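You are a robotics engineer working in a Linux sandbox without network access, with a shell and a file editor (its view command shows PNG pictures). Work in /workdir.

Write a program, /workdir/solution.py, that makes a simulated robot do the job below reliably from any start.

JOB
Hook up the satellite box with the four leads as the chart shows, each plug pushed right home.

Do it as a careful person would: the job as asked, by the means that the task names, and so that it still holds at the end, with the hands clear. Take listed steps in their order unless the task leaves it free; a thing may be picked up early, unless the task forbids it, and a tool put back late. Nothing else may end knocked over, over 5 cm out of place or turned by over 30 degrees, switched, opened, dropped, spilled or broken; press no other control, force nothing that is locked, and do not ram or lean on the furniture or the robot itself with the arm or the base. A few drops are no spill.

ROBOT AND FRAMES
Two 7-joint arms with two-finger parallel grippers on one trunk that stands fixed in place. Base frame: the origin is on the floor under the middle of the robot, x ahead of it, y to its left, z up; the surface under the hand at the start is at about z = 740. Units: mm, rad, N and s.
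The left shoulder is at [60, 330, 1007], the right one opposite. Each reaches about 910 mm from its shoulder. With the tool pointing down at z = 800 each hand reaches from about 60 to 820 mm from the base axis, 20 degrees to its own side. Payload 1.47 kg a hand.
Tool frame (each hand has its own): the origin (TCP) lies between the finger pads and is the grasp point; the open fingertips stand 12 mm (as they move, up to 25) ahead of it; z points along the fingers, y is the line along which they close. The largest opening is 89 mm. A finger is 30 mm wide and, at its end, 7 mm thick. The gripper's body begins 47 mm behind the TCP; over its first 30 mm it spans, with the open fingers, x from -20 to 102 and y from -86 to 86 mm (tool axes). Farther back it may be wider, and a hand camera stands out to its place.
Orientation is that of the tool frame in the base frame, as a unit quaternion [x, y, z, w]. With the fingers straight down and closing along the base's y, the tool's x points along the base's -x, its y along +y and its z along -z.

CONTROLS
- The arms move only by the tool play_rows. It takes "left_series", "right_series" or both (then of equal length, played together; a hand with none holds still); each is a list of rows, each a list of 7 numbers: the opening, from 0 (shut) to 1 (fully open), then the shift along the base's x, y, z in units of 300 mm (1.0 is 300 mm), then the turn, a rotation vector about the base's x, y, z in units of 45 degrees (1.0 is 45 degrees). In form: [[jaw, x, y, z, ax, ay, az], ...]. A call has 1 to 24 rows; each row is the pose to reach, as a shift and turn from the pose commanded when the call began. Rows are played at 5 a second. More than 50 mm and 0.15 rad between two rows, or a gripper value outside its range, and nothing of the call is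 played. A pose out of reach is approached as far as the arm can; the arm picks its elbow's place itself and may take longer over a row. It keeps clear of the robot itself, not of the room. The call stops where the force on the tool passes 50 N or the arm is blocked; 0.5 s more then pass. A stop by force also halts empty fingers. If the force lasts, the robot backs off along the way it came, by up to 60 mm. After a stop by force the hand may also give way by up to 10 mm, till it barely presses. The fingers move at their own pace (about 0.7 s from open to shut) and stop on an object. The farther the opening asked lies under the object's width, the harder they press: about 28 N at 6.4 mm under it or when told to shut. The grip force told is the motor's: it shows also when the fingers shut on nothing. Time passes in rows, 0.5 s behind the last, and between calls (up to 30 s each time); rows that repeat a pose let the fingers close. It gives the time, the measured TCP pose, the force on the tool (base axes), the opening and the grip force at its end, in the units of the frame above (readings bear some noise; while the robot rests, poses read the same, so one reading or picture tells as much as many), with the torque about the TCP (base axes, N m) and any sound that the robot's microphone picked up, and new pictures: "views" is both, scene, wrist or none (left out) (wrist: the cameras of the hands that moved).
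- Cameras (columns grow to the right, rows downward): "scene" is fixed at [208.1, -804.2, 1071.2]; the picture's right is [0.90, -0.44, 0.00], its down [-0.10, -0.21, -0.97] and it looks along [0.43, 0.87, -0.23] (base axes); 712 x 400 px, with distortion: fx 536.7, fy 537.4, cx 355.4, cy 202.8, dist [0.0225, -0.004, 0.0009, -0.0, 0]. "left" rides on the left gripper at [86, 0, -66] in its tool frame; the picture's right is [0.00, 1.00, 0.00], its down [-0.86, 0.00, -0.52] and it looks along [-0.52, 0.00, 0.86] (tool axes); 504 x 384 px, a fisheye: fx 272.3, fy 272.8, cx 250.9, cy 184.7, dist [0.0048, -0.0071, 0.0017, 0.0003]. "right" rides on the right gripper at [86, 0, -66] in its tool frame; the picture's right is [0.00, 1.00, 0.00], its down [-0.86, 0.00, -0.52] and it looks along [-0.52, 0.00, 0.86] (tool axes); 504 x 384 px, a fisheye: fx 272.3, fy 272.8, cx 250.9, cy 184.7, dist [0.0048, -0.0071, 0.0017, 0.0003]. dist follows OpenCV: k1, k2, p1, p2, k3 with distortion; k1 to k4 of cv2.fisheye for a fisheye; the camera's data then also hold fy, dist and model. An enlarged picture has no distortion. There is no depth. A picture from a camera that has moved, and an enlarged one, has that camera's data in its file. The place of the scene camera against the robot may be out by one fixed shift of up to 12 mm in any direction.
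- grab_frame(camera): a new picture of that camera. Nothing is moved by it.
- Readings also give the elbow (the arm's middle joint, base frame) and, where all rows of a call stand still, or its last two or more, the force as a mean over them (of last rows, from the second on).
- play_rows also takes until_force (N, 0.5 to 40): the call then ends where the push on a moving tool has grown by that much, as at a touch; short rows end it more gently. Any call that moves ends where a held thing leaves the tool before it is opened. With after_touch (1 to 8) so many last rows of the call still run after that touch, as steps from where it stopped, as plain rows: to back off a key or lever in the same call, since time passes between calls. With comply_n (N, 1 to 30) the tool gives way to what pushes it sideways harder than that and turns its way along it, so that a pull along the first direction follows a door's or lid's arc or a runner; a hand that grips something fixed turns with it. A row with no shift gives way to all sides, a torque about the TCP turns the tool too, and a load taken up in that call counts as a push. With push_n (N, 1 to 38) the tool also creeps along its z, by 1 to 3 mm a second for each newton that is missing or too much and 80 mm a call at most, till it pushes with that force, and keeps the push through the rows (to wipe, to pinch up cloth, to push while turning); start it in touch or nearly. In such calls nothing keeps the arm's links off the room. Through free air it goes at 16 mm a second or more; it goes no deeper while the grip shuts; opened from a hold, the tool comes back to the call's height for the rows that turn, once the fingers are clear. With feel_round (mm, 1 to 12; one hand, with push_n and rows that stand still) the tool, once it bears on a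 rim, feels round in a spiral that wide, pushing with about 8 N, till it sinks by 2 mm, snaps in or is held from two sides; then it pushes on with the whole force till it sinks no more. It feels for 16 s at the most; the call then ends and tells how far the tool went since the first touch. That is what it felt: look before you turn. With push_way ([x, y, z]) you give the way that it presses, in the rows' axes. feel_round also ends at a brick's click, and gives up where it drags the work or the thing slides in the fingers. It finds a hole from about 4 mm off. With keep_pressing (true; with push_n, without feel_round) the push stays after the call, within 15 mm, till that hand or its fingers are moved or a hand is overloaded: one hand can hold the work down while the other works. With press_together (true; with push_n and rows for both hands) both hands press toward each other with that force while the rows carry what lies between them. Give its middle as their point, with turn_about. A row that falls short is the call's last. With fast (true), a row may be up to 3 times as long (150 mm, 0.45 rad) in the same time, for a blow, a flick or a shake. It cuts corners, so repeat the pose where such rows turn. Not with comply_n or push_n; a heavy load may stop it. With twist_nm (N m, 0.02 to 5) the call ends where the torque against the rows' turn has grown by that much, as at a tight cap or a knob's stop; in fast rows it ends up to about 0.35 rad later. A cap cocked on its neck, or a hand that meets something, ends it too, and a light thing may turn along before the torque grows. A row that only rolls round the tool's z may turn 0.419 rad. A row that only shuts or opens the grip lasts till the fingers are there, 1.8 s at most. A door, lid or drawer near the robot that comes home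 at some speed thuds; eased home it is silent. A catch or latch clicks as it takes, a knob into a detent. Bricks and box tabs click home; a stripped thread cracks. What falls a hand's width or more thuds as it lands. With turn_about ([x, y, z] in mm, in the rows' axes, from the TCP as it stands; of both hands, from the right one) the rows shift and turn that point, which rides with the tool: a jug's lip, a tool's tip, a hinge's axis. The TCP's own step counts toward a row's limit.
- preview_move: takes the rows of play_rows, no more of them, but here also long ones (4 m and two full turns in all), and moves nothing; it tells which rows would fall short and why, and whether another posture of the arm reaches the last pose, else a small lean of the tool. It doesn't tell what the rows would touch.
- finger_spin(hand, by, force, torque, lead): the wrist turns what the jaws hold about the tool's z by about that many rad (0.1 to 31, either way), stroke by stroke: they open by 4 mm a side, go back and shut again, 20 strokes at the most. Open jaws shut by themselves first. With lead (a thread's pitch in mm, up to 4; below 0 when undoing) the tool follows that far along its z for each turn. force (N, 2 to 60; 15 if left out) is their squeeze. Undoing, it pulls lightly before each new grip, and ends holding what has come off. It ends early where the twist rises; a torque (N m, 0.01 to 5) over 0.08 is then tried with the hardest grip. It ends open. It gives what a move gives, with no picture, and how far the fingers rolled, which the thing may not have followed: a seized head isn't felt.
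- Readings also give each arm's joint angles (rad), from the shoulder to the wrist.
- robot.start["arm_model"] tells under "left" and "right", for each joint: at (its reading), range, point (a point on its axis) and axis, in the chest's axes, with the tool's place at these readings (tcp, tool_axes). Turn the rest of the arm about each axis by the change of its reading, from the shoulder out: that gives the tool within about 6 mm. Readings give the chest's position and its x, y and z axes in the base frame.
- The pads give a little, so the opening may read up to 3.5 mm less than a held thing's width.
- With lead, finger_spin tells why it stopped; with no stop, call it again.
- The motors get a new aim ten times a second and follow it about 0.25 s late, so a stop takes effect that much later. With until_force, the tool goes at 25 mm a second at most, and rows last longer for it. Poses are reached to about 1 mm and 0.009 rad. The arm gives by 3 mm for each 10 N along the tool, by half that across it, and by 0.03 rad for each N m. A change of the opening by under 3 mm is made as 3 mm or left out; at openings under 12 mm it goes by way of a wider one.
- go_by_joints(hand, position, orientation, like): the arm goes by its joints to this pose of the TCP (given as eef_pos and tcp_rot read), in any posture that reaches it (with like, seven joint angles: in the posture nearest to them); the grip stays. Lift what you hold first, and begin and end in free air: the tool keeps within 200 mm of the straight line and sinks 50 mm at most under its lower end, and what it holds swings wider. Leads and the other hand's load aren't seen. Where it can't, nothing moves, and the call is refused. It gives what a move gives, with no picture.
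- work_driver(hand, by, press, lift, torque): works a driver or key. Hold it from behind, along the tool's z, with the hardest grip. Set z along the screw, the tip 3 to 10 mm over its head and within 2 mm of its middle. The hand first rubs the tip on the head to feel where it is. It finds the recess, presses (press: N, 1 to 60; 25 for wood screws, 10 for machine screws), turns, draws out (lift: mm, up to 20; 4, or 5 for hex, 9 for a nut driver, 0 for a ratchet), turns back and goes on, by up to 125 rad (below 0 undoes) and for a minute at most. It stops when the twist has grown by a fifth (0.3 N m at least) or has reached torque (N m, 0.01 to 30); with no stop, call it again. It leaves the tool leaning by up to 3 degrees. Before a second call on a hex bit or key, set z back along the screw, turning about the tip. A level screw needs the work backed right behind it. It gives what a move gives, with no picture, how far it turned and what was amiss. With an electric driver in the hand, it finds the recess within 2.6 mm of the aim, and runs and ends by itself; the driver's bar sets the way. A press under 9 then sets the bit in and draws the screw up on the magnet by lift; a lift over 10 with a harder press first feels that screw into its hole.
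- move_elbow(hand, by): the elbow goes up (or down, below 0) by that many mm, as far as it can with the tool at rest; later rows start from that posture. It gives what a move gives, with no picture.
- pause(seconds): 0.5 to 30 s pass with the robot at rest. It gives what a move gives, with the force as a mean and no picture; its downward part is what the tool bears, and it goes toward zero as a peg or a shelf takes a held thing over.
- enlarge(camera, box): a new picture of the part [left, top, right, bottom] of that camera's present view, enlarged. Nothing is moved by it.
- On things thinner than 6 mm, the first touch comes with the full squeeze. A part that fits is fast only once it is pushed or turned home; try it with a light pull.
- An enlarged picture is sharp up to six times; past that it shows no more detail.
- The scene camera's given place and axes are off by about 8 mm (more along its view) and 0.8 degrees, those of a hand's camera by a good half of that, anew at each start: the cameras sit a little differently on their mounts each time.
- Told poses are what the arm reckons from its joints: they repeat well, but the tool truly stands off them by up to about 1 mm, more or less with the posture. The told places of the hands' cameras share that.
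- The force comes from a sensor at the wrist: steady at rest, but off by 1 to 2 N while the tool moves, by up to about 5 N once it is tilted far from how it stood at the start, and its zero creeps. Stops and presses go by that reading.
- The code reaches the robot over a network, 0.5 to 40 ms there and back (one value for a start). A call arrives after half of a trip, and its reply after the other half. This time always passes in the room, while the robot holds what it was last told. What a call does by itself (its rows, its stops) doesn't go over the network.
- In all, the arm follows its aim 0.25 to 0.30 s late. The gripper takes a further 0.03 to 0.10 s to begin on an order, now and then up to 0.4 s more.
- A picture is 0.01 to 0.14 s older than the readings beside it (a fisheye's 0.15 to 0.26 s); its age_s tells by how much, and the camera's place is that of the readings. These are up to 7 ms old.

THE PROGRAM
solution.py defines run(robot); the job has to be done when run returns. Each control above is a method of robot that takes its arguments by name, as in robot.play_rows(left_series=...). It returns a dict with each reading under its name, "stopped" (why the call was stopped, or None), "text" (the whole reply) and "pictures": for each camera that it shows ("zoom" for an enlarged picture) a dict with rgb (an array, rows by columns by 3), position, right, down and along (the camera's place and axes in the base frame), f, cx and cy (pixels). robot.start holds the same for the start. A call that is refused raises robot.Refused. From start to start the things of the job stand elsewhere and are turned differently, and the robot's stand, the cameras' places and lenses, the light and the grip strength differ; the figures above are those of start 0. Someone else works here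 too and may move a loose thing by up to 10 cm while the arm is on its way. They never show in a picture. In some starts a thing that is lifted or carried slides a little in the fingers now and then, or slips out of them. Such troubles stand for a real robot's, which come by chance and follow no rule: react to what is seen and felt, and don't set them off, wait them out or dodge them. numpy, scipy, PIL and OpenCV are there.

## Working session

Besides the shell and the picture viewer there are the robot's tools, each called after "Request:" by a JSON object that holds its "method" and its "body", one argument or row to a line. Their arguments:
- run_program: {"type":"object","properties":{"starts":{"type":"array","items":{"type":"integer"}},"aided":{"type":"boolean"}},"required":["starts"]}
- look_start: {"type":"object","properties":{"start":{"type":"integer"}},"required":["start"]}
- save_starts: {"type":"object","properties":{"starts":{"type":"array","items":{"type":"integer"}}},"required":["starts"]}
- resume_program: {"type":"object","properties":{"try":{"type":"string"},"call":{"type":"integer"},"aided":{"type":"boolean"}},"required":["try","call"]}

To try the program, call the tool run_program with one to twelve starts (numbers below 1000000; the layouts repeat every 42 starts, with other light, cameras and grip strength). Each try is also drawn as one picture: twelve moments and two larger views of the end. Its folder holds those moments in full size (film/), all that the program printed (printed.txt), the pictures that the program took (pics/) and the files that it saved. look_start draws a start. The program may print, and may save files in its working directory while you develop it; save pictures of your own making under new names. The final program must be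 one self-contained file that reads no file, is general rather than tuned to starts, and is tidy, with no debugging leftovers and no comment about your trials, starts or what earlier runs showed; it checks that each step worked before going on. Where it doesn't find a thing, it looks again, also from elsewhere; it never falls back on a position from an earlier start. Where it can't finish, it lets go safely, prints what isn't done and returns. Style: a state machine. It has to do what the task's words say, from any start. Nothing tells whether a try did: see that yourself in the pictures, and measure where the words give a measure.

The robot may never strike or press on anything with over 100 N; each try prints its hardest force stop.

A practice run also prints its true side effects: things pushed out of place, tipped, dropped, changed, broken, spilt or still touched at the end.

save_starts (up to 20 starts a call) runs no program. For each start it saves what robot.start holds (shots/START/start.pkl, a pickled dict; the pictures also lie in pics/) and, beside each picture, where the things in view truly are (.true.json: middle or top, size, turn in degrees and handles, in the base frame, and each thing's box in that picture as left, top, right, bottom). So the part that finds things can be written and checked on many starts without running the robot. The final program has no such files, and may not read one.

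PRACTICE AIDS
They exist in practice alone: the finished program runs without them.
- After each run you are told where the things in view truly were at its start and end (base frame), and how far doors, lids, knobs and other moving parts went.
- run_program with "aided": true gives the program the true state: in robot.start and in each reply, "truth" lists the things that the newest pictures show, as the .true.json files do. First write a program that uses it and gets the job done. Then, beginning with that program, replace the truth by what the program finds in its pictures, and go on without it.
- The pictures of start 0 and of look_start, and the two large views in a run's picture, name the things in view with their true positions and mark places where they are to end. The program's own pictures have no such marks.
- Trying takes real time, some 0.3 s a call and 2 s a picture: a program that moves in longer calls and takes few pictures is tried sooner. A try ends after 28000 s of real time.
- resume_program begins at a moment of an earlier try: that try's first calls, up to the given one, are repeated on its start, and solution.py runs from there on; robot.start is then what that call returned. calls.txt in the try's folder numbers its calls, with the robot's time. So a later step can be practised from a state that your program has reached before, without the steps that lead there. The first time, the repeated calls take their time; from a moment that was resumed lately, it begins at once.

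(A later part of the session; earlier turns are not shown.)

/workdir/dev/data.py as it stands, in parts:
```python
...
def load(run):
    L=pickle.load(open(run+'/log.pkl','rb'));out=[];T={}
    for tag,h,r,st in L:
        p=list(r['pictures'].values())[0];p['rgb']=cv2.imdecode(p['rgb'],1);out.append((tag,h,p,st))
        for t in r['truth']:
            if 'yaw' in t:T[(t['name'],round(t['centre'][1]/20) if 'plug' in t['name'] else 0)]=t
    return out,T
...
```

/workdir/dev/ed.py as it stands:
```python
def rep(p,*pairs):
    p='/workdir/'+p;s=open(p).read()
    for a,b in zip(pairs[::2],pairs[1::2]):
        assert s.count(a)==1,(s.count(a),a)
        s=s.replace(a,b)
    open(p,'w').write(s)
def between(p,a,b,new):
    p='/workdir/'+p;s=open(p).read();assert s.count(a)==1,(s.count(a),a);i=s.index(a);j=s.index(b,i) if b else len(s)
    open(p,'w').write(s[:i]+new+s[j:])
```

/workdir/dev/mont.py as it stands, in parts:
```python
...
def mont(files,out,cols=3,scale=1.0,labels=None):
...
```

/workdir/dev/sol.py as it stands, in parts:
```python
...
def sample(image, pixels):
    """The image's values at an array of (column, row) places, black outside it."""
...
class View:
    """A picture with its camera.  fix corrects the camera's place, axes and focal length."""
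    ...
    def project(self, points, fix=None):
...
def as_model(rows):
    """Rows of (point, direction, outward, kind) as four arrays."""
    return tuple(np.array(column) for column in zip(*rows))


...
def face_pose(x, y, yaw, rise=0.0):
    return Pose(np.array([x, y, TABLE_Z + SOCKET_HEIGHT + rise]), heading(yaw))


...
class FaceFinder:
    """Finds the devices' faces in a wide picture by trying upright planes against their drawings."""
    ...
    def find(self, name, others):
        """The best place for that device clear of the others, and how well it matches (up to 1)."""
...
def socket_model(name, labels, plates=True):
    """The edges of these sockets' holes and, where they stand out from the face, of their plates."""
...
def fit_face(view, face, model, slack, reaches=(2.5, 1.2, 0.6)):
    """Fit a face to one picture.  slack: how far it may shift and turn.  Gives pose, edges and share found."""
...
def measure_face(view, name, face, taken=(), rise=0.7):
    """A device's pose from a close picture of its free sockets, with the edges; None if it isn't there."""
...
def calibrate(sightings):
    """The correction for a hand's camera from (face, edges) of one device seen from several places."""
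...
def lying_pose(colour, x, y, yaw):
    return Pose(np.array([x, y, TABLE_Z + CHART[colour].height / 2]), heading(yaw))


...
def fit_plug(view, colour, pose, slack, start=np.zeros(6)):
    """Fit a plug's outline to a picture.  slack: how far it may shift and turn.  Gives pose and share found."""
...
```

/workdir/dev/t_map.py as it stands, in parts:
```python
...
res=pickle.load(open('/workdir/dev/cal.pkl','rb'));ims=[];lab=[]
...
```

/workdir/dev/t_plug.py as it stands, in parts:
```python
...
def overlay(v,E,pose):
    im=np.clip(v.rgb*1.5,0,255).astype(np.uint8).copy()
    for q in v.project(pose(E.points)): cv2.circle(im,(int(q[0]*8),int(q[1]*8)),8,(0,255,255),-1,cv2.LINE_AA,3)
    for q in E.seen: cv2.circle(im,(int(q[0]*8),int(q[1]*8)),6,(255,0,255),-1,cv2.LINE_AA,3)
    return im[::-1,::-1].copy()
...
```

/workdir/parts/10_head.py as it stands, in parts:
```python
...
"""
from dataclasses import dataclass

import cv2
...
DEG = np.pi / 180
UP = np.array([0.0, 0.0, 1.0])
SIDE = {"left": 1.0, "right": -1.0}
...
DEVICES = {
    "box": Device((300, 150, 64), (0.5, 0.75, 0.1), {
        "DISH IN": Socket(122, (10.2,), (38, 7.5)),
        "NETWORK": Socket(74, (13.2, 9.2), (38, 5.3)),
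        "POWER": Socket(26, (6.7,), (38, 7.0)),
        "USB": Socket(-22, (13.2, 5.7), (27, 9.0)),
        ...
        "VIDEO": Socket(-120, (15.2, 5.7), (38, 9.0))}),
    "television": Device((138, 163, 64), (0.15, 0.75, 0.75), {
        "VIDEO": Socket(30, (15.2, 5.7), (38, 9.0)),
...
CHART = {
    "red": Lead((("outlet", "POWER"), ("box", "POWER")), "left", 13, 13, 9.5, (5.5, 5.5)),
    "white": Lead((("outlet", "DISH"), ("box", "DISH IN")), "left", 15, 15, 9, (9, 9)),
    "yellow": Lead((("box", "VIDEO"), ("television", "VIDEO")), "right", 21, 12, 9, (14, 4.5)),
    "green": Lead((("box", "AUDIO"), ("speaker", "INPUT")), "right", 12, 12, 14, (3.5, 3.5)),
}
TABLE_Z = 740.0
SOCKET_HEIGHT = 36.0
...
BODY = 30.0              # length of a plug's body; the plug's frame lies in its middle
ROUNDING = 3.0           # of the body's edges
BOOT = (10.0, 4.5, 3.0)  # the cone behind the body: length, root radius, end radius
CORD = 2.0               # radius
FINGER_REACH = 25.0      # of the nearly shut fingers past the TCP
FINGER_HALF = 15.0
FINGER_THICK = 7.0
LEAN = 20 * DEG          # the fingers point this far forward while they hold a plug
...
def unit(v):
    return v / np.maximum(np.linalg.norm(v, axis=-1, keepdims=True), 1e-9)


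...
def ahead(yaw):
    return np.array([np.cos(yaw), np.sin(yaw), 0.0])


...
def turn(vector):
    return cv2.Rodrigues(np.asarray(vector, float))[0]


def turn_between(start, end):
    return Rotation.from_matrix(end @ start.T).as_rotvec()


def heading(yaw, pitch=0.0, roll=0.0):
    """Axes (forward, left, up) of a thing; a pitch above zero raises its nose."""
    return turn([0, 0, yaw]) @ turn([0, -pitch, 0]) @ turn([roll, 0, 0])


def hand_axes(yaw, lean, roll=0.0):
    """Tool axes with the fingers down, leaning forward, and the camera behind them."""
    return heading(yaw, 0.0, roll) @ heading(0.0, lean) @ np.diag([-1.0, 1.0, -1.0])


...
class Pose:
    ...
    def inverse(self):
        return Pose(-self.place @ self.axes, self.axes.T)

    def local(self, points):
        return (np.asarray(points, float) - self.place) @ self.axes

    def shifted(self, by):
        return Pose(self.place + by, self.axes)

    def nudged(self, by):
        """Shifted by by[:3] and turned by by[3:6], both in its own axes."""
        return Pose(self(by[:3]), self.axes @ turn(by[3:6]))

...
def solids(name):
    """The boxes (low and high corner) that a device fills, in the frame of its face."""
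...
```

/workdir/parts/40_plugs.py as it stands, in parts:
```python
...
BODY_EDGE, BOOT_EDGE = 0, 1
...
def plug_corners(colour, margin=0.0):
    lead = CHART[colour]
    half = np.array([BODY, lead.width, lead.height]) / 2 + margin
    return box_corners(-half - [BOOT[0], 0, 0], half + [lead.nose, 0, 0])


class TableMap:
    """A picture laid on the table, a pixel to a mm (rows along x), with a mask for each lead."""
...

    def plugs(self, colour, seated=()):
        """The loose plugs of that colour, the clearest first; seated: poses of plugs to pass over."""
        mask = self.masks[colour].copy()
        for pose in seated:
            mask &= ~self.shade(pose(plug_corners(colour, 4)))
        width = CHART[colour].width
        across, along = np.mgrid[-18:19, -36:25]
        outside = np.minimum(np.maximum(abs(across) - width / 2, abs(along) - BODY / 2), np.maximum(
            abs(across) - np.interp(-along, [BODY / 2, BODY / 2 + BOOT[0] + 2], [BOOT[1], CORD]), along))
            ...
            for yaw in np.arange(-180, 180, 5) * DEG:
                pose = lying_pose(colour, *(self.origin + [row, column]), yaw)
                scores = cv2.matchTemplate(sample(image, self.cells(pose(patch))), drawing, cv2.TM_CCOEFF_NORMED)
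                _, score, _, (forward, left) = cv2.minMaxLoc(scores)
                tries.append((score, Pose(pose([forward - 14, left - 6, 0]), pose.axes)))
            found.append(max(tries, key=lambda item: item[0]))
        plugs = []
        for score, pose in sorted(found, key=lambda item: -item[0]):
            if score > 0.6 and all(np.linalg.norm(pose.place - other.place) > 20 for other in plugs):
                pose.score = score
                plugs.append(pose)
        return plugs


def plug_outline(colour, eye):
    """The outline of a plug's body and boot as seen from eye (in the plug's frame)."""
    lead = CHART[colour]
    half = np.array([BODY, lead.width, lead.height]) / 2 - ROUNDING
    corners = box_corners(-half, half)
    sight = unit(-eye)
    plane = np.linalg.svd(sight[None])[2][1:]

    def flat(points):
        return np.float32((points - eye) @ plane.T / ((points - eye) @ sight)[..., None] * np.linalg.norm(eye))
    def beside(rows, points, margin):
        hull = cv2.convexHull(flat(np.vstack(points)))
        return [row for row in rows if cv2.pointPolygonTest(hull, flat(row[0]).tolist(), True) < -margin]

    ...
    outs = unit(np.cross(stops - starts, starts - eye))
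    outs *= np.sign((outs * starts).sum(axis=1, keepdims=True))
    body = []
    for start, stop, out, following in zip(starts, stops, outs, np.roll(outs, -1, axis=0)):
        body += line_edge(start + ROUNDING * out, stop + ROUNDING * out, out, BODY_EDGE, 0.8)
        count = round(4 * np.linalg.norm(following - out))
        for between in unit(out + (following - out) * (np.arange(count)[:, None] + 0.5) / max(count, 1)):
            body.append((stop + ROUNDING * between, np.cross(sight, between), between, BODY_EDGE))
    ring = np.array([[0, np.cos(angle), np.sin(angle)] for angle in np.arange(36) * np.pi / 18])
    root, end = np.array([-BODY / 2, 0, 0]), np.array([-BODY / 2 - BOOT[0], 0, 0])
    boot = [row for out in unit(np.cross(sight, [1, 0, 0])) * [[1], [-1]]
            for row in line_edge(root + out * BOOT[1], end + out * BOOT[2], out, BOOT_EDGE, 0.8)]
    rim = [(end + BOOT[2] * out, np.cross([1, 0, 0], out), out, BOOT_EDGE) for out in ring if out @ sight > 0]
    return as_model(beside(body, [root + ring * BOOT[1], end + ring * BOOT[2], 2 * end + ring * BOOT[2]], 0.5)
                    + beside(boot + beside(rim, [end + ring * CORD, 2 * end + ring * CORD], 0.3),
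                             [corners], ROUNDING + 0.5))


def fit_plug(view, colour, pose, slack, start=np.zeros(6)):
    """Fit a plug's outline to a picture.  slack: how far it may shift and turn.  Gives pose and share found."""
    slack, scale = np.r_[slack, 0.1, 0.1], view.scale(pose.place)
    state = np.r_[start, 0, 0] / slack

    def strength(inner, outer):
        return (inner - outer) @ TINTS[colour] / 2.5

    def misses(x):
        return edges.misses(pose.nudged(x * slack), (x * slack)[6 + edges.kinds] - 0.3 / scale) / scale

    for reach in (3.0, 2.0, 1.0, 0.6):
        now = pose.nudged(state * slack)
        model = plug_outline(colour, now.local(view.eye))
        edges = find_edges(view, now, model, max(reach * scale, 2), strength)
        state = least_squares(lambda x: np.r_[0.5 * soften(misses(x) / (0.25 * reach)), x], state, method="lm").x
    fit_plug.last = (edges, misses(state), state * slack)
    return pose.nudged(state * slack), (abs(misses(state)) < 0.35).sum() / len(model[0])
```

```bash
cd /workdir/dev && sed -n '/^def run/,$p' ../runs/007_start0/solution.py; cat > t1.py <<'E'
from t_plug import *
faces,fx=res[RUNS[0]];_,T=load(RUNS[0])
L=pickle.load(open('/workdir/runs/007_start0/log.pkl','rb'));ims=[]
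for tag,h,r,st in L:
    if tag=='o':continue
    v=View(r['pictures']['zoom'],fx[h]);tool=Pose(np.array(st[h+'_eef_pos']),Rotation.from_quat(st[h+'_tcp_rot']).as_matrix())
    held=Pose(np.array([-11,0,770.]),hand_axes(0,LEAN)).inverse()@lying_pose(tag,0,0,0)
    p,s=fit_plug(v,tag,tool@held,[2,1,2,.01,.1,.01]);E,m,x=fit_plug.last
    print(tag,round(s,2),x*[1,1,1,57.3,57.3,57.3,1,1],m.std().round(2))
    ims.append(overlay(v,E,p)[60:,100:400])
mont(ims,'/workdir/v/a.png',8,.8)
E
python3 t1.py
```

```text
def run(robot):
    b=B(robot); b.verbose=0; T=20
    jobs=[('left','white',0,(665.3,180,775),2),('left','white',1,(684.5,313.3,775),0),('left','red',0,(668.5,84,775),2),('left','red',1,(684.5,367.3,775),0),
      ('right','yellow',1,(674.5,-60.5,775),2),('right','yellow',0,(685,-168.1,775),0),('right','green',1,(672.8,-10.6,775),2),('right','green',0,(757.1,-375,775),7)]
    for h,c,k,S,sy in jobs:
        S=np.array(S)
        if c=='yellow' and k==1: b.move('left',[450,380,950],ori(0,T))
        b.move(h,[520,280 if h=='left' else -130,1000],ori(0,0),jaw=88)
        r=b.pic(h,'o'); pl=sorted([p for p in tr(r,c+' plug') if p[0][2]<765],key=lambda p:p[0][1]); P,yaw,_=pl[-k]
        print('==',c,k,P,yaw)
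        a=np.radians(yaw); d=np.array([np.cos(a),np.sin(a),0])
        front=np.array([P[0],P[1],0])+d*(20-NOSE[c]/2); g=front-d*26
        b.move(h,g+[0,0,800],ori(yaw,T),jaw=W[c]+14,hold=3)
        b.move(h,g+[0,0,770],step=10,hold=2)
        b.move(h,jaw=0,hold=4)
        p,_=b.pose(h); dz=p[2]-740-H[c]/2; dx=(front-p)@d+NOSE[c]
        b.move(h,g+[0,0,815],step=15)
        a=np.radians(sy); d=np.array([np.cos(a),np.sin(a),0])
        C=S-d*dx+[0,0,dz]
        b.move(h,C-d*30+[0,0,15],ori(sy,T),step=20)
        b.move(h,C-d*4,ori(sy,T),step=10,hold=3)
        zoom(b,h,S-d*22,50,c); r=b.log[-1][2]; print('w',b.last[h+'_grip_width'],tr(r,c+' plug'),b.pose(h)[0]-C+d*4)
        out=[]
        for i in range(int(NOSE[c])+13):
            r=robot.play_rows(**{h+'_series':[[0,*(d/300).tolist(),0,0,0]]}); b.last.update(r)
            out.append('%.1f:%.1f%s'%((np.array(r[h+'_eef_pos'])-C)@d,-np.array(r[h+'_force'])@d,'*'+str(r['heard']) if 'heard' in r else ''))
            if r['stopped'] or -np.array(r[h+'_force'])@d>38: break
        print(' '.join(out),r[h+'_force'])
        zoom(b,h,S-d*10,50,c)
        b.move(h,jaw=W[c]+12,hold=3)
        r=b.move(h,b.pose(h)[0]+[-15,0,70],views='both');print(tr(r,c+' plug'),tr(r,'tele'),tr(r,'sat'),tr(r,'spea'))
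    b.save()
white 0.67 [ 1.92 -0.38 -1.39  0.36 -2.03  0.16 -0.1  -0.  ] 0.37
white 0.75 [ 1.58 -0.4   0.73  0.53 -7.01 -1.19 -0.05 -0.01] 0.29
white 0.55 [-0.35 -0.46  0.23  0.7  -1.76 -0.63  0.01 -0.  ] 0.34
white 0.52 [-1.35  0.05  0.92  0.18  0.3  -0.35  0.05  0.02] 0.28
red 0.57 [-0.33 -0.34  0.36  0.31  1.61 -1.06  0.01  0.02] 0.4
red 0.65 [ 1.43 -0.61 -0.97  0.57 -0.91 -1.36 -0.07  0.02] 0.32
red 0.64 [-0.58 -0.23  0.6   0.33  0.07 -0.67  0.03  0.03] 0.36
red 0.63 [-1.19 -0.21  0.68  0.5  -1.99 -0.82  0.02  0.04] 0.45
yellow 0.86 [ 4.27  0.42 -1.25 -0.11 -3.09 -0.08 -0.12 -0.02] 0.26
yellow 0.89 [ 4.56  0.63 -1.18 -0.01 -4.42 -0.13 -0.15 -0.03] 0.24
yellow 0.81 [ 3.69  0.52 -1.68 -0.02 -3.23  0.13 -0.11 -0.02] 0.3
yellow 0.78 [ 1.03  0.13 -0.47 -0.22 -3.66 -0.6  -0.03  0.02] 0.36
green 0.64 [-0.04  0.36  0.99  0.19  1.36 -0.25  0.    0.02] 0.33
green 0.64 [-0.44  0.32  1.22  0.02  1.37 -0.25  0.02  0.04] 0.31
green 0.56 [-0.79  0.28  0.62  0.03 -1.35 -0.15  0.02  0.05] 0.31
green 0.76 [ 0.29 -0.27  0.01  0.42 -3.68 -1.34 -0.01 -0.  ] 0.3
```

View /workdir/v/a.png

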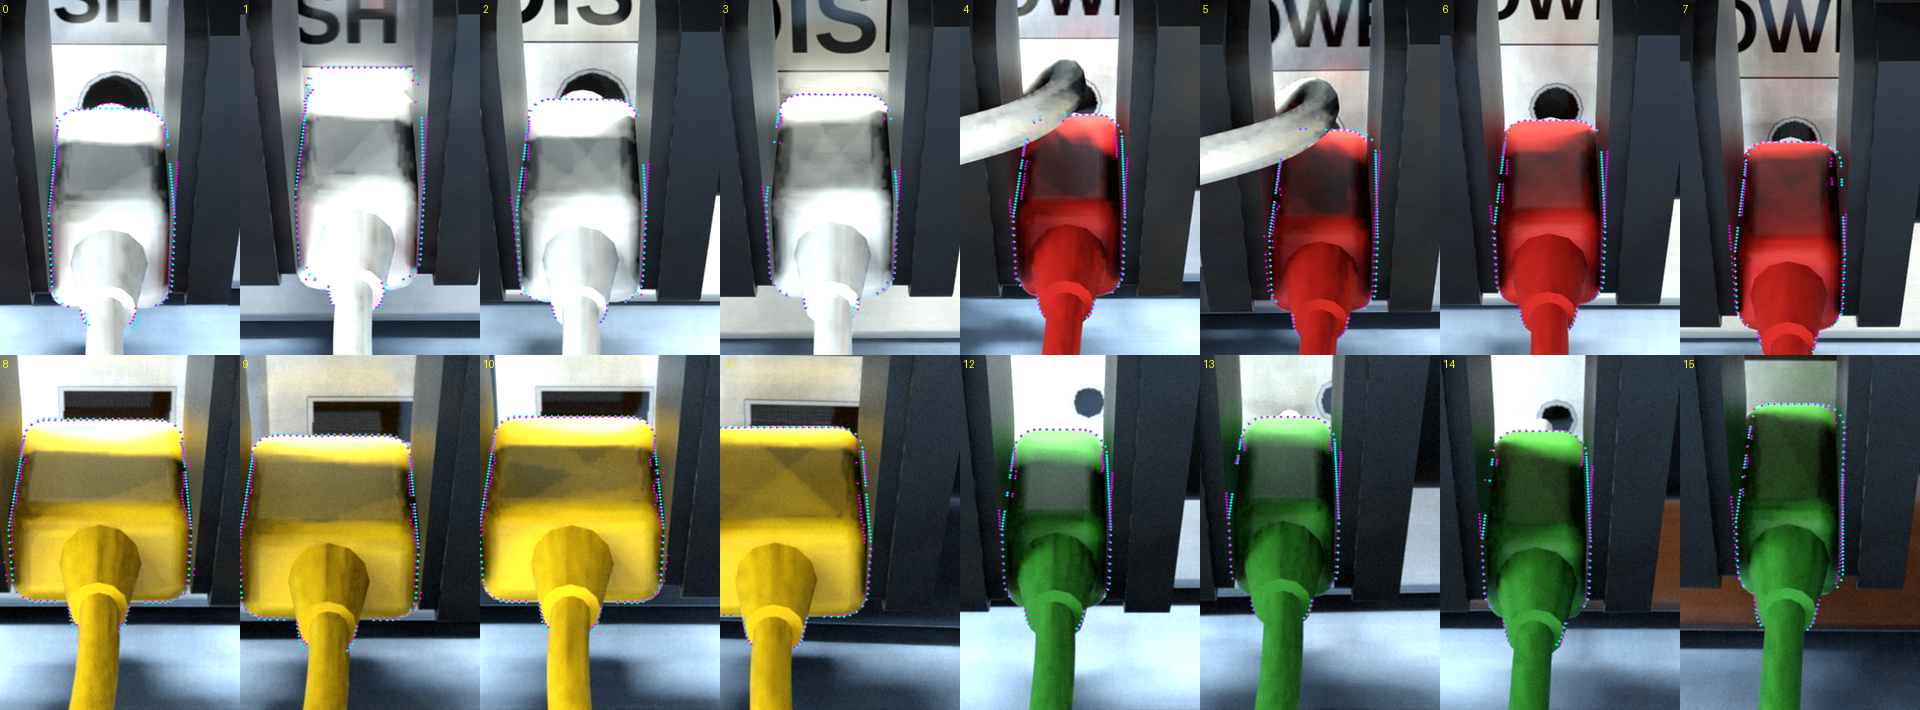

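```bash
cd /workdir/dev && python3 - <<'E'
from ed import *
rep('parts/40_plugs.py',
'''def plug_outline(colour, eye):
    """The outline of a plug's body and boot as seen from eye (in the plug's frame)."""''',
'''def plug_outline(colour, eye, gripped):
    """The outline of a plug's body and boot as seen from eye (in its frame), but for what the pads darken."""''',
'''    ring = np.array([[0, np.cos(angle), np.sin(angle)] for angle in np.arange(36)''',
'''    if gripped:
        body = [row for row in body if abs(row[2][1]) < 0.85]
    ring = np.array([[0, np.cos(angle), np.sin(angle)] for angle in np.arange(36)''',
'''def fit_plug(view, colour, pose, slack, start=np.zeros(6)):''','''def fit_plug(view, colour, pose, slack, start=(0,) * 6, gripped=False):''',
'plug_outline(colour, now.local(view.eye))','plug_outline(colour, now.local(view.eye), gripped)',
'state * slack)\n    return','state * slack)  #D\n    return','pose.score = score','pose.score = score  #D','score > 0.6 and','score > 0.7 and')
between('parts/40_plugs.py','    rim = [(end','def fit_plug','''    rim = beside([(end + BOOT[2] * out, np.cross([1, 0, 0], out), out, BOOT_EDGE) for out in ring
                  if out @ sight > 0 or sight[0] > 0.5], [end + ring * CORD, 2 * end + ring * CORD], 0.3)
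    return as_model(beside(body, [root + ring * BOOT[1], end + ring * BOOT[2], 2 * end + ring * BOOT[2]], 0.5)
                    + beside(boot, [corners], ROUNDING + 0.5) + rim)


''')
open('/workdir/parts/40_plugs.py','a').write('''def fit_held_plug(view, colour, pose):
    """Where a plug lies between the fingers, also if it has slid or tipped there; None if it isn't seen."""
    plug, share = fit_plug(view, colour, pose, [0.3, 1.0, 1.0, 0.005, 0.08, 0.005], gripped=True)
    starts = [(x, 0, z, 0, tip, 0) for tip in (0, 0.2, -0.2, 0.4, -0.4) for x, z in ((0, 0), (0, -4), (0, 4), (-6, -4))]
    for start in starts:
        if share > 0.72:
            break
        other, other_share = fit_plug(view, colour, pose, [2, 1.0, 3, 0.01, 0.25, 0.01], start, gripped=True)
        if other_share > share + 0.08:
            plug, share = other, other_share
    log("   held", round(share, 2), pose.local(plug.place), turn_between(pose.axes, plug.axes) @ pose.axes / DEG)  #D
    return plug if share > 0.45 else None


def fit_hole(view, end, socket, colour, plug):
    """A socket's pose made true across and in height by its hole, as seen over the held plug; None if not seen."""
    name, label = end
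    points, along, outward, kinds = socket_model(name, [label], plates=False)
    points = points - [0, DEVICES[name].sockets[label].offset, 0]
    lead = CHART[colour]
    rays = plug([[BODY / 2, 0, lead.height / 2 - 0.8], [BODY / 2 + lead.nose, 0, lead.nose_size[1] / 2]]) - view.eye
    eye, rays = socket.local(view.eye), rays @ socket.axes
    horizon = (eye[2] - eye[0] * rays[:, 2] / rays[:, 0]).max() + 0.7
    shifts = np.stack(np.meshgrid(0, np.arange(-7, 7.1, 0.25), np.arange(-4, 4.1, 0.25)), axis=-1).reshape(-1, 1, 3)
    inner, outer = (sample(view.grey, view.project(socket(shifts + points + k * outward))) + 5 for k in (-0.6, 0.6))
    shown = (shifts + points)[..., 2] > horizon
    scores = (np.clip(1 - inner / outer, -0.2, 0.6) * shown).sum(axis=1) / np.maximum(shown.sum(axis=1), len(points) / 2)
    best = scores.argmax()
    if scores[best] < 0.2:
        return None
    model = tuple(column[shown[best]] for column in (points, along, outward, kinds))
    found, edges, share = fit_face(view, Pose(socket(shifts[best, 0]), socket.axes), model,
                                   [0.01, 1, 1, 1e-4, 1e-4, 1e-4], (0.8, 0.5))
    log("   hole", round(scores[best], 2), round(share, 2), socket.local(found.place), round(horizon, 1))  #D
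    return found if share > 0.4 else None


''')
E
cat > ../parts/50_arm.py <<'E'
# ------------------------------------------------------------------ the arms

WIDEST = 89.0
TRAVEL_Z = TABLE_Z + 125     # a TCP this high keeps the fingers over all but the television's screen


def hand_points(opening):
    """Points all over a hand, in its tool frame."""
    half = opening / 2
    boxes = [((-FINGER_HALF, -half - FINGER_THICK, 5), (FINGER_HALF, half + FINGER_THICK, FINGER_REACH)),
             ((-FINGER_HALF, -half - 18, -25), (FINGER_HALF, half + 18, 5)),
             ((-20, -half - 42, -77), (20, half + 42, -25)),
             ((-40, -62, -200), (40, 62, -77)),
             ((20, -22, -100), (125, 22, -47))]
    return np.vstack([np.stack(np.meshgrid(*(np.linspace(a, b, int((b - a) / 15) + 2) for a, b in zip(low, high))),
                               axis=-1).reshape(-1, 3) for low, high in boxes])


def clearance(points, faces):
    """The least distance from these points to any device."""
    return min(np.linalg.norm(local - np.clip(local, low, high), axis=1).min()
               for name, face in faces.items() for local in [face.local(points)] for low, high in solids(name))


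def poses_between(start, end, pace, twist=0.13):
    shift, swing = end.place - start.place, turn_between(start.axes, end.axes)
    count = int(max(np.linalg.norm(shift) / pace, np.linalg.norm(swing) / twist)) + 1
    return [Pose(start.place + shift * part, turn(swing * part) @ start.axes)
            for part in np.arange(1, count + 1) / count]


def raised(pose, height):
    return pose.shifted(UP * max(0.0, height - pose.place[2]))


class Arm:
    """One arm with its gripper and camera, and its latest readings."""

    def __init__(self, robot, hand):
        self.robot, self.hand, self.side = robot, hand, SIDE[hand]
        self.read(robot.start)
        self.opening = WIDEST
        self.fix = np.zeros(7)
        self.lens = View(robot.start["pictures"][hand], self.fix)
        self.mount = self.pose.inverse() @ self.lens.told

    def read(self, reply):
        self.pose = Pose(np.array(reply[f"{self.hand}_eef_pos"], float),
                         Rotation.from_quat(reply[f"{self.hand}_tcp_rot"]).as_matrix())
        self.force = np.array(reply.get(f"{self.hand}_mean force", reply[f"{self.hand}_force"]), float)
        self.width = reply[f"{self.hand}_grip_width"]
        self.heard = str(reply.get("heard") or "")
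        self.reply = reply  #D

    def row(self, shift, swing):
        return [float(value) for value in (self.opening / WIDEST, *(shift / 300), *(swing / (45 * DEG)))]

    def rows_to(self, poses):
        return [self.row(pose.place - self.pose.place, turn_between(self.pose.axes, pose.axes)) for pose in poses]

    def play(self, rows, **options):
        """Play these rows; False if the call was stopped."""
        reply = self.robot.play_rows(**{f"{self.hand}_series": rows}, **options)
        self.read(reply)
        if reply["stopped"] or self.heard or "reach" in reply["text"]: log("   !", self.hand, reply["stopped"], self.heard, self.pose.place, self.force, reply["text"][:200] if "reach" in reply["text"] else "")  #D
        return not reply["stopped"]

    def move(self, *targets, pace=40.0, rest=1, **options):
        """Go through these poses on straight lines; False if the hand was stopped or fell short."""
        poses = [pose for start, end in zip((self.pose, *targets), targets) for pose in poses_between(start, end, pace)]
        while poses:
            batch, poses = poses[:20], poses[20:]
            if (not self.play(self.rows_to(batch + batch[-1:] * rest), **options)
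                    or np.linalg.norm(self.pose.place - batch[-1].place) > 6
                    or np.linalg.norm(turn_between(self.pose.axes, batch[-1].axes)) > 0.04):
                return False
            if poses:
                poses = poses_between(self.pose, poses[0], pace) + poses[1:]
        return True

    def nudge(self, shift, swing=(0, 0, 0), rest=0):
        """Change the commanded pose by a small step."""
        return self.play([self.row(np.asarray(shift, float), np.asarray(swing, float))] * (1 + rest))

    def grip(self, opening):
        self.opening = opening
        self.nudge([0, 0, 0], rest=3)

    def travel(self, target, opening=WIDEST):
        """Go up, across and down to that pose; the fingers take the opening once they are up."""
        if self.pose.place[2] < TRAVEL_Z - 10:
            self.move(raised(self.pose, TRAVEL_Z), pace=25, rest=0)
        self.opening = opening
        return self.move(raised(target, TRAVEL_Z), target, rest=2)

    def reaches(self, *poses):
        reply = self.robot.preview_move(**{f"{self.hand}_series": self.rows_to(poses)})
        return "fall short" not in reply["text"]

    def viewpoint(self, point, yaw, slant, distance, lean):
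        """The tool pose whose camera sees the point from that far, slant away from straight above."""
        axes = hand_axes(yaw, lean)
        eye = point + distance * (np.cos(slant) * UP - np.sin(slant) * ahead(yaw))
        return Pose(eye - axes @ self.mount.place, axes)

    def picture(self):
        return View(self.robot.grab_frame(camera=self.hand)["pictures"][self.hand], self.fix)

    def zoom(self, point, half):
        """An enlarged picture round that point, half pixels of the plain picture each way."""
        pixel = self.lens.project(self.lens.told((self.pose @ self.mount).local(point)), self.fix)
        pixel = np.clip(pixel, half, np.array(self.lens.grey.shape[::-1]) - half).astype(int)
        box = [int(value) for value in (*(pixel - half), *(pixel + half))]
        return View(self.robot.enlarge(camera=self.hand, box=box)["pictures"]["zoom"], self.fix)


E
cat > ../parts/70_job.py <<'E'
# --------------------------------------------------------- the state machine

class State(Enum):
    SURVEY = "survey"
    CALIBRATE = "calibrate_cameras"
    CHOOSE = "choose"
    MEASURE = "measure_socket"
    INSPECT = "inspect_plug"
    GRASP = "grasp"
    CARRY = "carry"
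    ALIGN = "align"
    PUSH = "push"
    RELEASE = "release"
    PUT_DOWN = "put_down"
    VERIFY = "verify"
    FINISH = "finish"


@dataclass
class Task:
    """One plug on its way into one socket."""
    colour: str
    end: tuple
    plug: Pose               # where it was found
    grip: Pose = None        # the tool as it takes the plug
    opening: float = 0.0
    held: Pose = None        # the plug in the tool's frame
    socket: Pose = None
    misses: int = 0

    @property
    def lead(self):
        return CHART[self.colour]


ENDS = {end: colour for colour, lead in CHART.items() for end in lead.ends}
SURVEYOR = {"box": "left", "television": "right", "outlet": "left", "speaker": "right"}
MOST_TRIES = 7
STAND_OFF = 17.0         # from the nose to the socket while they are lined up


class Job:
    def __init__(self, robot):
        self.robot = robot
        self.arms = {hand: Arm(robot, hand) for hand in SIDE}
        self.faces = {}
        self.seated = set()
        self.tries = Counter()
        self.task = None

    def run(self):
        state = State.SURVEY
        while state is not None:
            log(state.name, self.task and (self.task.colour, self.task.end))  #D
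            state = getattr(self, state.value)()

    # -- helpers

    @property
    def arm(self):
        return self.arms[self.task.lead.hand]

    def socket(self, end):
        name, label = end
        face = self.faces[name]
        return Pose(face([0, DEVICES[name].sockets[label].offset, 0]), heading(face.yaw))

    def home_pose(self, end):
        """The pose of a plug that is right home in that socket."""
        return self.socket(end).nudged([-BODY / 2, 0, 0, 0, 0, 0])

    def park(self, arm):
        y = self.faces["box"].place[1] if "box" in self.faces else 0.0
        rest = Pose(np.array([370.0, y + arm.side * 400, 1020.0]), hand_axes(0, 0))
        if np.linalg.norm(arm.pose.place - rest.place) > 30:
            arm.travel(rest)

    def make_room(self, arm):
        for other in self.arms.values():
            if other is not arm:
                self.park(other)

    def go_to_first(self, arm, poses, opening=WIDEST):
        """Take the hand to the first of these poses that is free and in reach."""
        for pose in poses:
            if clearance(pose(hand_points(opening)), self.faces) > 10 and arm.reaches(pose):
                return arm.travel(pose, opening)
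        return False

    def search(self, name, arm):
        """Look for a device from one place after another."""
        best, best_score = None, 0.5
        for x, y in ((400, 240), (400, 120), (400, 360), (330, 240)):
            if y < 200:
                self.make_room(arm)
            arm.travel(Pose(np.array([x, arm.side * y, 916.0]), hand_axes(0, 30 * DEG)))
            face, score = FaceFinder(arm.picture()).find(name, self.faces)
            log("   search", name, round(score, 2), face and face.place)  #D
            if score > best_score:
                best, best_score = face, score
            if best_score > 0.8:
                break
        if best is not None:
            self.faces[name] = best
        return best is not None

    def look_at_socket(self, end):
        """Measure a device afresh from close by that socket.  Gives the picture, or None if it isn't there."""
        name, arm = end[0], self.arms[CHART[ENDS[end]].hand]
        self.make_room(arm)
        for _ in range(3):
            socket = self.socket(end)
            if not self.go_to_first(arm, [arm.viewpoint(socket.place, yaw, slant * DEG, 185, lean * DEG)
                                          for slant, lean in ((40, 12), (50, 22)) for yaw in (socket.yaw, 0.0)]):
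                return None
            view = arm.zoom(socket.place, 70 if name == "speaker" else 115)
            ray = socket.place - view.eye
            level = face_pose(*self.faces[name].place[:2], socket.yaw)
            found = measure_face(view, name, level, self.seated)
            if found is None:
                return None
            self.faces[name] = found[0]
            log("   socket", self.socket(end).place, round(found[0].yaw / DEG, 1), "moved", self.socket(end).place - socket.place)  #D
            if np.linalg.norm(self.socket(end).place - socket.place) < 6 and abs(found[0].yaw - socket.yaw) < 3 * DEG:
                return view
        return None

    def overview(self, arm):
        """The loose plugs of that hand's leads as tasks, each with the map that shows it."""
        tasks = {}
        wanted = {colour: [end for end in lead.ends if end not in self.seated]
                  for colour, lead in CHART.items() if lead.hand == arm.hand and set(lead.ends) - self.seated}
        box = self.faces["box"].place
        for back, out, least in ((215, 215, 0.84), (160, 330, 0.84), (250, 100, 0.8), (280, 250, 0.7)):
            if len(tasks) == len(wanted):
                break
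            if out < 200:
                self.make_room(arm)
            below = np.array([box[0] - back, box[1] + arm.side * out, TABLE_Z])
            if not self.go_to_first(arm, [arm.viewpoint(below, 0, 0, 330, lean * DEG) for lean in (-8, 0)]):
                continue
            table = TableMap(arm.picture(), np.r_[box[0] - 120, below[1:]], (250, 400), self.faces)
            for colour, ends in wanted.items():
                seated = [self.home_pose(end) for end in CHART[colour].ends if end in self.seated]
                plugs = table.plugs(colour, seated, least)[:len(ends)]
                if colour not in tasks and len(plugs) == len(ends):
                    plugs.sort(key=lambda plug: -plug.place[1])
                    tasks[colour] = [(Task(colour, end, plug), table) for end, plug in zip(ends, plugs)]
        return [item for items in tasks.values() for item in items]

    def look_in_hand(self):
        """Find the plug between the fingers.  Gives the picture, or None if the plug is gone."""
        arm, task = self.arm, self.task
        if abs(arm.width - task.lead.width) > 2.5:
            return None
        plug = arm.pose @ task.held
        view = arm.zoom(plug([8, 0, 0]), 45)
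        plug = fit_held_plug(view, task.colour, plug)
        if plug is None:
            return None
        task.held = arm.pose.inverse() @ plug
        return view

    def before_socket(self, gap):
        """The tool pose that holds the plug's nose that far before the socket, on its line."""
        task = self.task
        return task.socket.nudged([-BODY / 2 - task.lead.nose - gap, 0, 0, 0, 0, 0]) @ task.held.inverse()

    # -- states

    def survey(self):
        found = all(self.search(name, self.arms[hand]) for name, hand in SURVEYOR.items())
        return State.CALIBRATE if found else State.FINISH

    def calibrate_cameras(self):
        for arm in self.arms.values():
            self.make_room(arm)
            face = self.faces["box"]
            point, views = face([0, arm.side * 75, 0]), []
            point[2] = TABLE_Z + SOCKET_HEIGHT
            for yaw, lean, distance in ((0, 35, 300), (-25, 25, 200), (0, 0, 190), (25, 25, 200), (0, 25, 170)):
                arm.travel(arm.viewpoint(point, arm.side * yaw * DEG, (lean + 31) * DEG, distance, lean * DEG))
                views.append(arm.zoom(point, 125))
            for rise in (6, 1):
                sightings = list(filter(None, (measure_face(view, "box", face, rise=rise) for view in views)))
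                if len(sightings) < 4:
                    self.tries["survey"] += 1
                    return State.SURVEY if self.tries["survey"] < 4 else State.FINISH
                arm.fix, face = calibrate(sightings)
                for view in views:
                    view.fix = arm.fix
            self.faces["box"] = face
            log("   fix", arm.fix * [1, 1, 1, 57, 57, 57, 100], face.place); keep("fix", arm.hand, arm.fix)  #D
        return State.CHOOSE

    def choose(self):
        if len(self.seated) == len(ENDS):
            return State.VERIFY
        arms = sorted(self.arms.values(), key=lambda arm: arm.pose.place[2])
        found = [item for arm in arms for item in self.overview(arm)]

        def covers(task, other):
            x, y, _ = self.socket(task.end).local(other.plug.place)
            y *= 1 if task.end == task.lead.ends[1] else -1
            return other.colour != task.colour and x > -210 and -35 < y < 50

        def cost(item):
            task, table = item
            return (10 * (free_opening(table, task.colour, task.plug) is None) + 4 * self.tries[task.end]
                    + sum(6 * covers(task, other) - covers(other, task) for other, _ in found)
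                    + 2 * (task.colour in ("red", "green")) + 0.5 * (task.end[0] != "box"))

        log("   ", [(t.colour[0], t.end[0][0], *t.plug.place[:2].round().tolist(), round(t.plug.yaw / DEG), float(cost((t, m)))) for t, m in found])  #D
        open_tasks = [item for item in found if self.tries[item[0].end] < MOST_TRIES]
        if not open_tasks:
            return State.FINISH
        self.task = min(open_tasks, key=cost)[0]
        self.tries[self.task.end] += 1
        return State.MEASURE

    def measure_socket(self):
        end = self.task.end
        if self.look_at_socket(end) is None:
            self.search(end[0], self.arm)
            return State.CHOOSE
        self.task.socket = self.socket(end)
        return State.INSPECT

    def inspect_plug(self):
        arm, task = self.arm, self.task
        place = task.plug.place
        if not self.go_to_first(arm, [arm.viewpoint(place, 0, slant * DEG, 205, lean * DEG)
                                      for slant, lean in ((6, -8), (15, 0), (28, 14))]):
            return State.CHOOSE
        view = arm.zoom(place, 90)
        table = TableMap(view, place, (80, 80), self.faces)
        seated = [self.home_pose(end) for end in task.lead.ends if end in self.seated]
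        plugs = [plug for plug in table.plugs(task.colour, seated, 0.7) if np.linalg.norm(plug.place - place) < 25]
        if not plugs:
            return State.CHOOSE
        task.plug, share = fit_plug(view, task.colour, plugs[0], [4, 4, 1, 0.3, 0.03, 0.2])
        task.opening = free_opening(table, task.colour, task.plug)
        log("   plug", task.plug.place, round(task.plug.yaw / DEG), round(share, 2), task.opening)  #D
        if task.opening is None:
            return State.CHOOSE
        task.grip = grip_pose(task.plug, task.plug.yaw)
        if not arm.reaches(raised(task.grip, TRAVEL_Z), task.grip):
            log("   out of reach")  #D
            return State.CHOOSE
        return State.GRASP

    def grasp(self):
        arm, task = self.arm, self.task
        if not arm.travel(task.grip.shifted(UP * 50), task.opening):
            return State.CHOOSE
        view = arm.zoom(task.plug.place, 55)
        plug, share = max((fit_plug(view, task.colour, task.plug, [0.4, 2, 4, 0.3, 0.15, 0.03], (0, 0, rise, 0, 0, 0))
                           for rise in (0, 5)), key=lambda item: item[1])
        log("   again", plug.place, round(plug.pitch / DEG, 1), round(np.arcsin(plug.axes[2, 1]) / DEG), round(share, 2))  #D
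        if share < 0.5:
            return State.CHOOSE
        task.plug, task.grip = plug, grip_pose(plug, plug.yaw)
        if not (arm.move(task.grip.shifted(UP * 16), until_force=4) and arm.move(task.grip, until_force=4)):
            return State.CHOOSE
        arm.grip(0.0)
        log("   grip", arm.width, task.grip.local(arm.pose.place), arm.force)  #D
        task.held = squared(arm.pose.inverse() @ plug)
        if abs(arm.width - task.lead.width) > 1.5:
            arm.grip(task.opening)
            return State.CHOOSE
        return State.CARRY

    def carry(self):
        arm, task = self.arm, self.task
        height = TABLE_Z + 85
        if not arm.move(raised(arm.pose, height), until_force=6) or self.look_in_hand() is None:
            return State.PUT_DOWN
        goal = self.before_socket(STAND_OFF)
        points = np.vstack([hand_points(task.lead.width), task.held(plug_corners(task.colour))])
        way = find_way(arm.pose, raised(self.before_socket(STAND_OFF + 10), height), points, self.faces)
        if way is None or not arm.move(*way, goal, until_force=6, rest=2):
            return State.PUT_DOWN
        return State.ALIGN

    def align(self):
        arm, task = self.arm, self.task
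        for _ in range(4):
            view = self.look_in_hand()
            if view is None:
                break
            socket = fit_hole(view, task.end, task.socket, task.colour, arm.pose @ task.held)
            keep("align", task.colour, task.end, arm.pose, task.held, task.socket, socket)  #D
            if socket is None:
                break
            task.socket = socket
            goal = self.before_socket(STAND_OFF)
            if (np.linalg.norm(goal.place - arm.pose.place) < 2.5
                    and np.linalg.norm(turn_between(arm.pose.axes, goal.axes)) < 1.5 * DEG):
                return State.PUSH
            if not arm.move(goal, until_force=6, rest=2):
                break
        return State.PUT_DOWN

    def push(self):
        arm, task = self.arm, self.task
        socket, nose = task.socket, task.lead.nose
        zero, snapped = arm.force, False
        for _ in range(60):
            tip = socket.local((arm.pose @ task.held)([BODY / 2 + nose, 0, 0]))
            if tip[0] < -3:
                zero = arm.force
            force = (arm.force - zero) @ socket.axes
            swing = turn_between((arm.pose @ task.held).axes, socket.axes)
            snapped |= "snap" in arm.heard
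            log("      ", tip, force, swing @ socket.axes / DEG, arm.heard)  #D
            if snapped or -force[0] > (10 if tip[0] < 3 else 30) or tip[0] > nose + 6:
                break
            if tip[0] < 2 and -force[0] < 2:
                step = np.r_[np.clip(-tip[0] / 3, 1.2, 4), -0.6 * tip[1:]]
                arm.nudge(socket.axes @ step, 0.5 * swing * (tip[0] < -4), rest=2)
            else:
                arm.nudge(socket.axes @ np.r_[1.2, 0.1 * force[1:]], rest=2)
        log("   PUSHED", task.colour, task.end, snapped, tip, force)  #D
        for _ in range(4):
            force = (arm.force - zero) @ socket.axes
            if -force[0] < 2:
                break
            arm.nudge(socket.axes @ (force * [0.4, 0.1, 0.1]), rest=2)
        if snapped:
            return State.RELEASE
        task.misses += 1
        arm.move(arm.pose.shifted(-socket.axes[:, 0] * (tip[0] + STAND_OFF)), pace=4, rest=2)
        return State.ALIGN if task.misses < 3 else State.PUT_DOWN

    def release(self):
        arm, task = self.arm, self.task
        arm.grip(task.lead.width + 10)
        self.seated.add(task.end)
        arm.move(arm.pose.shifted(UP * 30 - task.socket.axes[:, 0] * 6), pace=10)
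        return State.CHOOSE

    def put_down(self):
        arm, task = self.arm, self.task
        if arm.width > 6:
            arm.move(raised(arm.pose, TABLE_Z + 85), raised(task.grip, TABLE_Z + 85), task.grip.shifted(UP * 3), until_force=6)
        arm.grip(task.lead.width + 10)
        return State.CHOOSE

    def verify(self):
        for end in ENDS:
            self.look_at_socket(end)
            keep("verify", end, self.socket(end))  #D
        return State.FINISH

    def finish(self):
        for arm in sorted(self.arms.values(), key=lambda arm: arm.pose.place[2]):
            self.park(arm)
        for end, colour in ENDS.items():
            if end not in self.seated:
                print(f"Not done: the {colour} lead is not in the {end[0]}'s {end[1]} socket.")


def run(robot):
    Job(robot).run()
E
cat > ../parts/60_plan.py <<'E'
# ------------------------------------------------------------------ planning

GRIP_BACK = 12.0         # the TCP lies this far behind the middle of the plug's body
GRIP_RISE = 24.0         # and this far over it


def grip_pose(plug, yaw):
    """The tool pose for taking that plug by the rear of its body, the fingertips just off the table."""
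    pitch = np.clip(plug.pitch, -15 * DEG, 3 * DEG)
    axes = hand_axes(yaw, LEAN + pitch)
    place = plug.place + heading(yaw, pitch) @ [-GRIP_BACK, 0, GRIP_RISE]
    return raised(Pose(place, axes), TABLE_Z + 1.6 - (axes @ [FINGER_HALF, 0, FINGER_REACH])[2])


def squared(held):
    """A plug's pose in the tool's frame once the pads have centred and squared it."""
    forward, left = unit(held.axes[:, 0] * [1, 0, 1]), np.array([0.0, 1.0, 0.0])
    return Pose(held.place * [1, 0, 1], np.column_stack([forward, left, np.cross(forward, left)]))


def crowded(table, colour, frame, back, front, half):
    """Does another lead show in that rectangle of the frame?"""
    along, across = np.mgrid[back:front, -half:half + 0.5]
    cells = table.cells(frame(np.stack([along, across, 0 * along], axis=-1)))
    others = sum(mask for name, mask in table.masks.items() if name != colour)
    return sample(others.astype(np.float32), cells).sum() > 5


def free_opening(table, colour, plug):
    """The widest opening at which the fingers fit round that plug clear of other leads, or None."""
    frame = Pose(plug.place, heading(plug.yaw))
    for spare in (14, 10, 6):
        opening = CHART[colour].width + spare
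        if not crowded(table, colour, frame, -GRIP_BACK - 14, -GRIP_BACK + 23, opening / 2 + FINGER_THICK):
            return opening
    return None


def find_way(start, goal, points, faces):
    """Poses that lead from start to goal with these points of the tool clear of the devices, or None."""
    least = min(8.0, clearance(start(points), faces) - 0.5)
    for back in (0, 30, 60, 100):
        lane = min(start.place[0], goal.place[0]) - back
        way = [Pose(np.r_[lane, pose.place[1:]], pose.axes) for pose in (start, goal) if back] + [goal]
        if all(clearance(pose(points), faces) > least
               for one, other in zip([start] + way, way) for pose in poses_between(one, other, 10)):
            return way
    return None


E
cat > ../parts/99_debug.py <<'E'
import pickle, traceback, sys  #D
np.set_printoptions(precision=1, suppress=True, linewidth=200, floatmode="fixed")  #D
KEPT, COUNT = [], Counter()  #D
def log(*a): print(*a, *(["@%d p%d t%.0f" % (COUNT["call"], COUNT["pic"], COUNT["t"])] if str(a[0])[:1] != " " else []))  #D
def keep(*a): KEPT.append((COUNT["pic"],) + tuple((x.place, x.axes) if isinstance(x, Pose) else x for x in a))  #D
class Spy:  #D
    def __init__(s, r): s.r, s.start, s.Refused = r, r.start, r.Refused  #D
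    def __getattr__(s, n):  #D
        def f(**k):  #D
            o = getattr(s.r, n)(**k); COUNT["call"] += 1; COUNT["t"] = o.get("clock", COUNT["t"])  #D
            for p in o["pictures"].values():  #D
                COUNT["pic"] += 1; keep("pic", k.get("camera"), {a: b for a, b in p.items() if a != "rgb"}, o.get("truth"))  #D
            return o  #D
        return f  #D
def run(robot):  #D
    try: Job(Spy(robot)).run()  #D
    except Exception: traceback.print_exc(file=sys.stdout)  #D
    pickle.dump(KEPT, open("kept.pkl", "wb"))  #D
E
cat > build.sh <<'E'
# dev build keeps lines marked #D; final.sh strips them
cd /workdir; cat parts/*.py > ${1:-solution.py}
E
cat > final.sh <<'E'
cd /workdir; cat parts/*.py | grep -v '#D$' > solution.py; python3 -m py_compile solution.py
E
python3 - <<'E'
from ed import *
rep('parts/10_head.py','from dataclasses import dataclass\n','from collections import Counter\nfrom dataclasses import dataclass\nfrom enum import Enum\n')
rep('parts/40_plugs.py','def plugs(self, colour, seated=()):','def plugs(self, colour, seated=(), least=0.7):','score > 0.7 and','score > least and')
E
sh build.sh; cd ..; python3 -c "import solution"
```

```text
(no output)
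```

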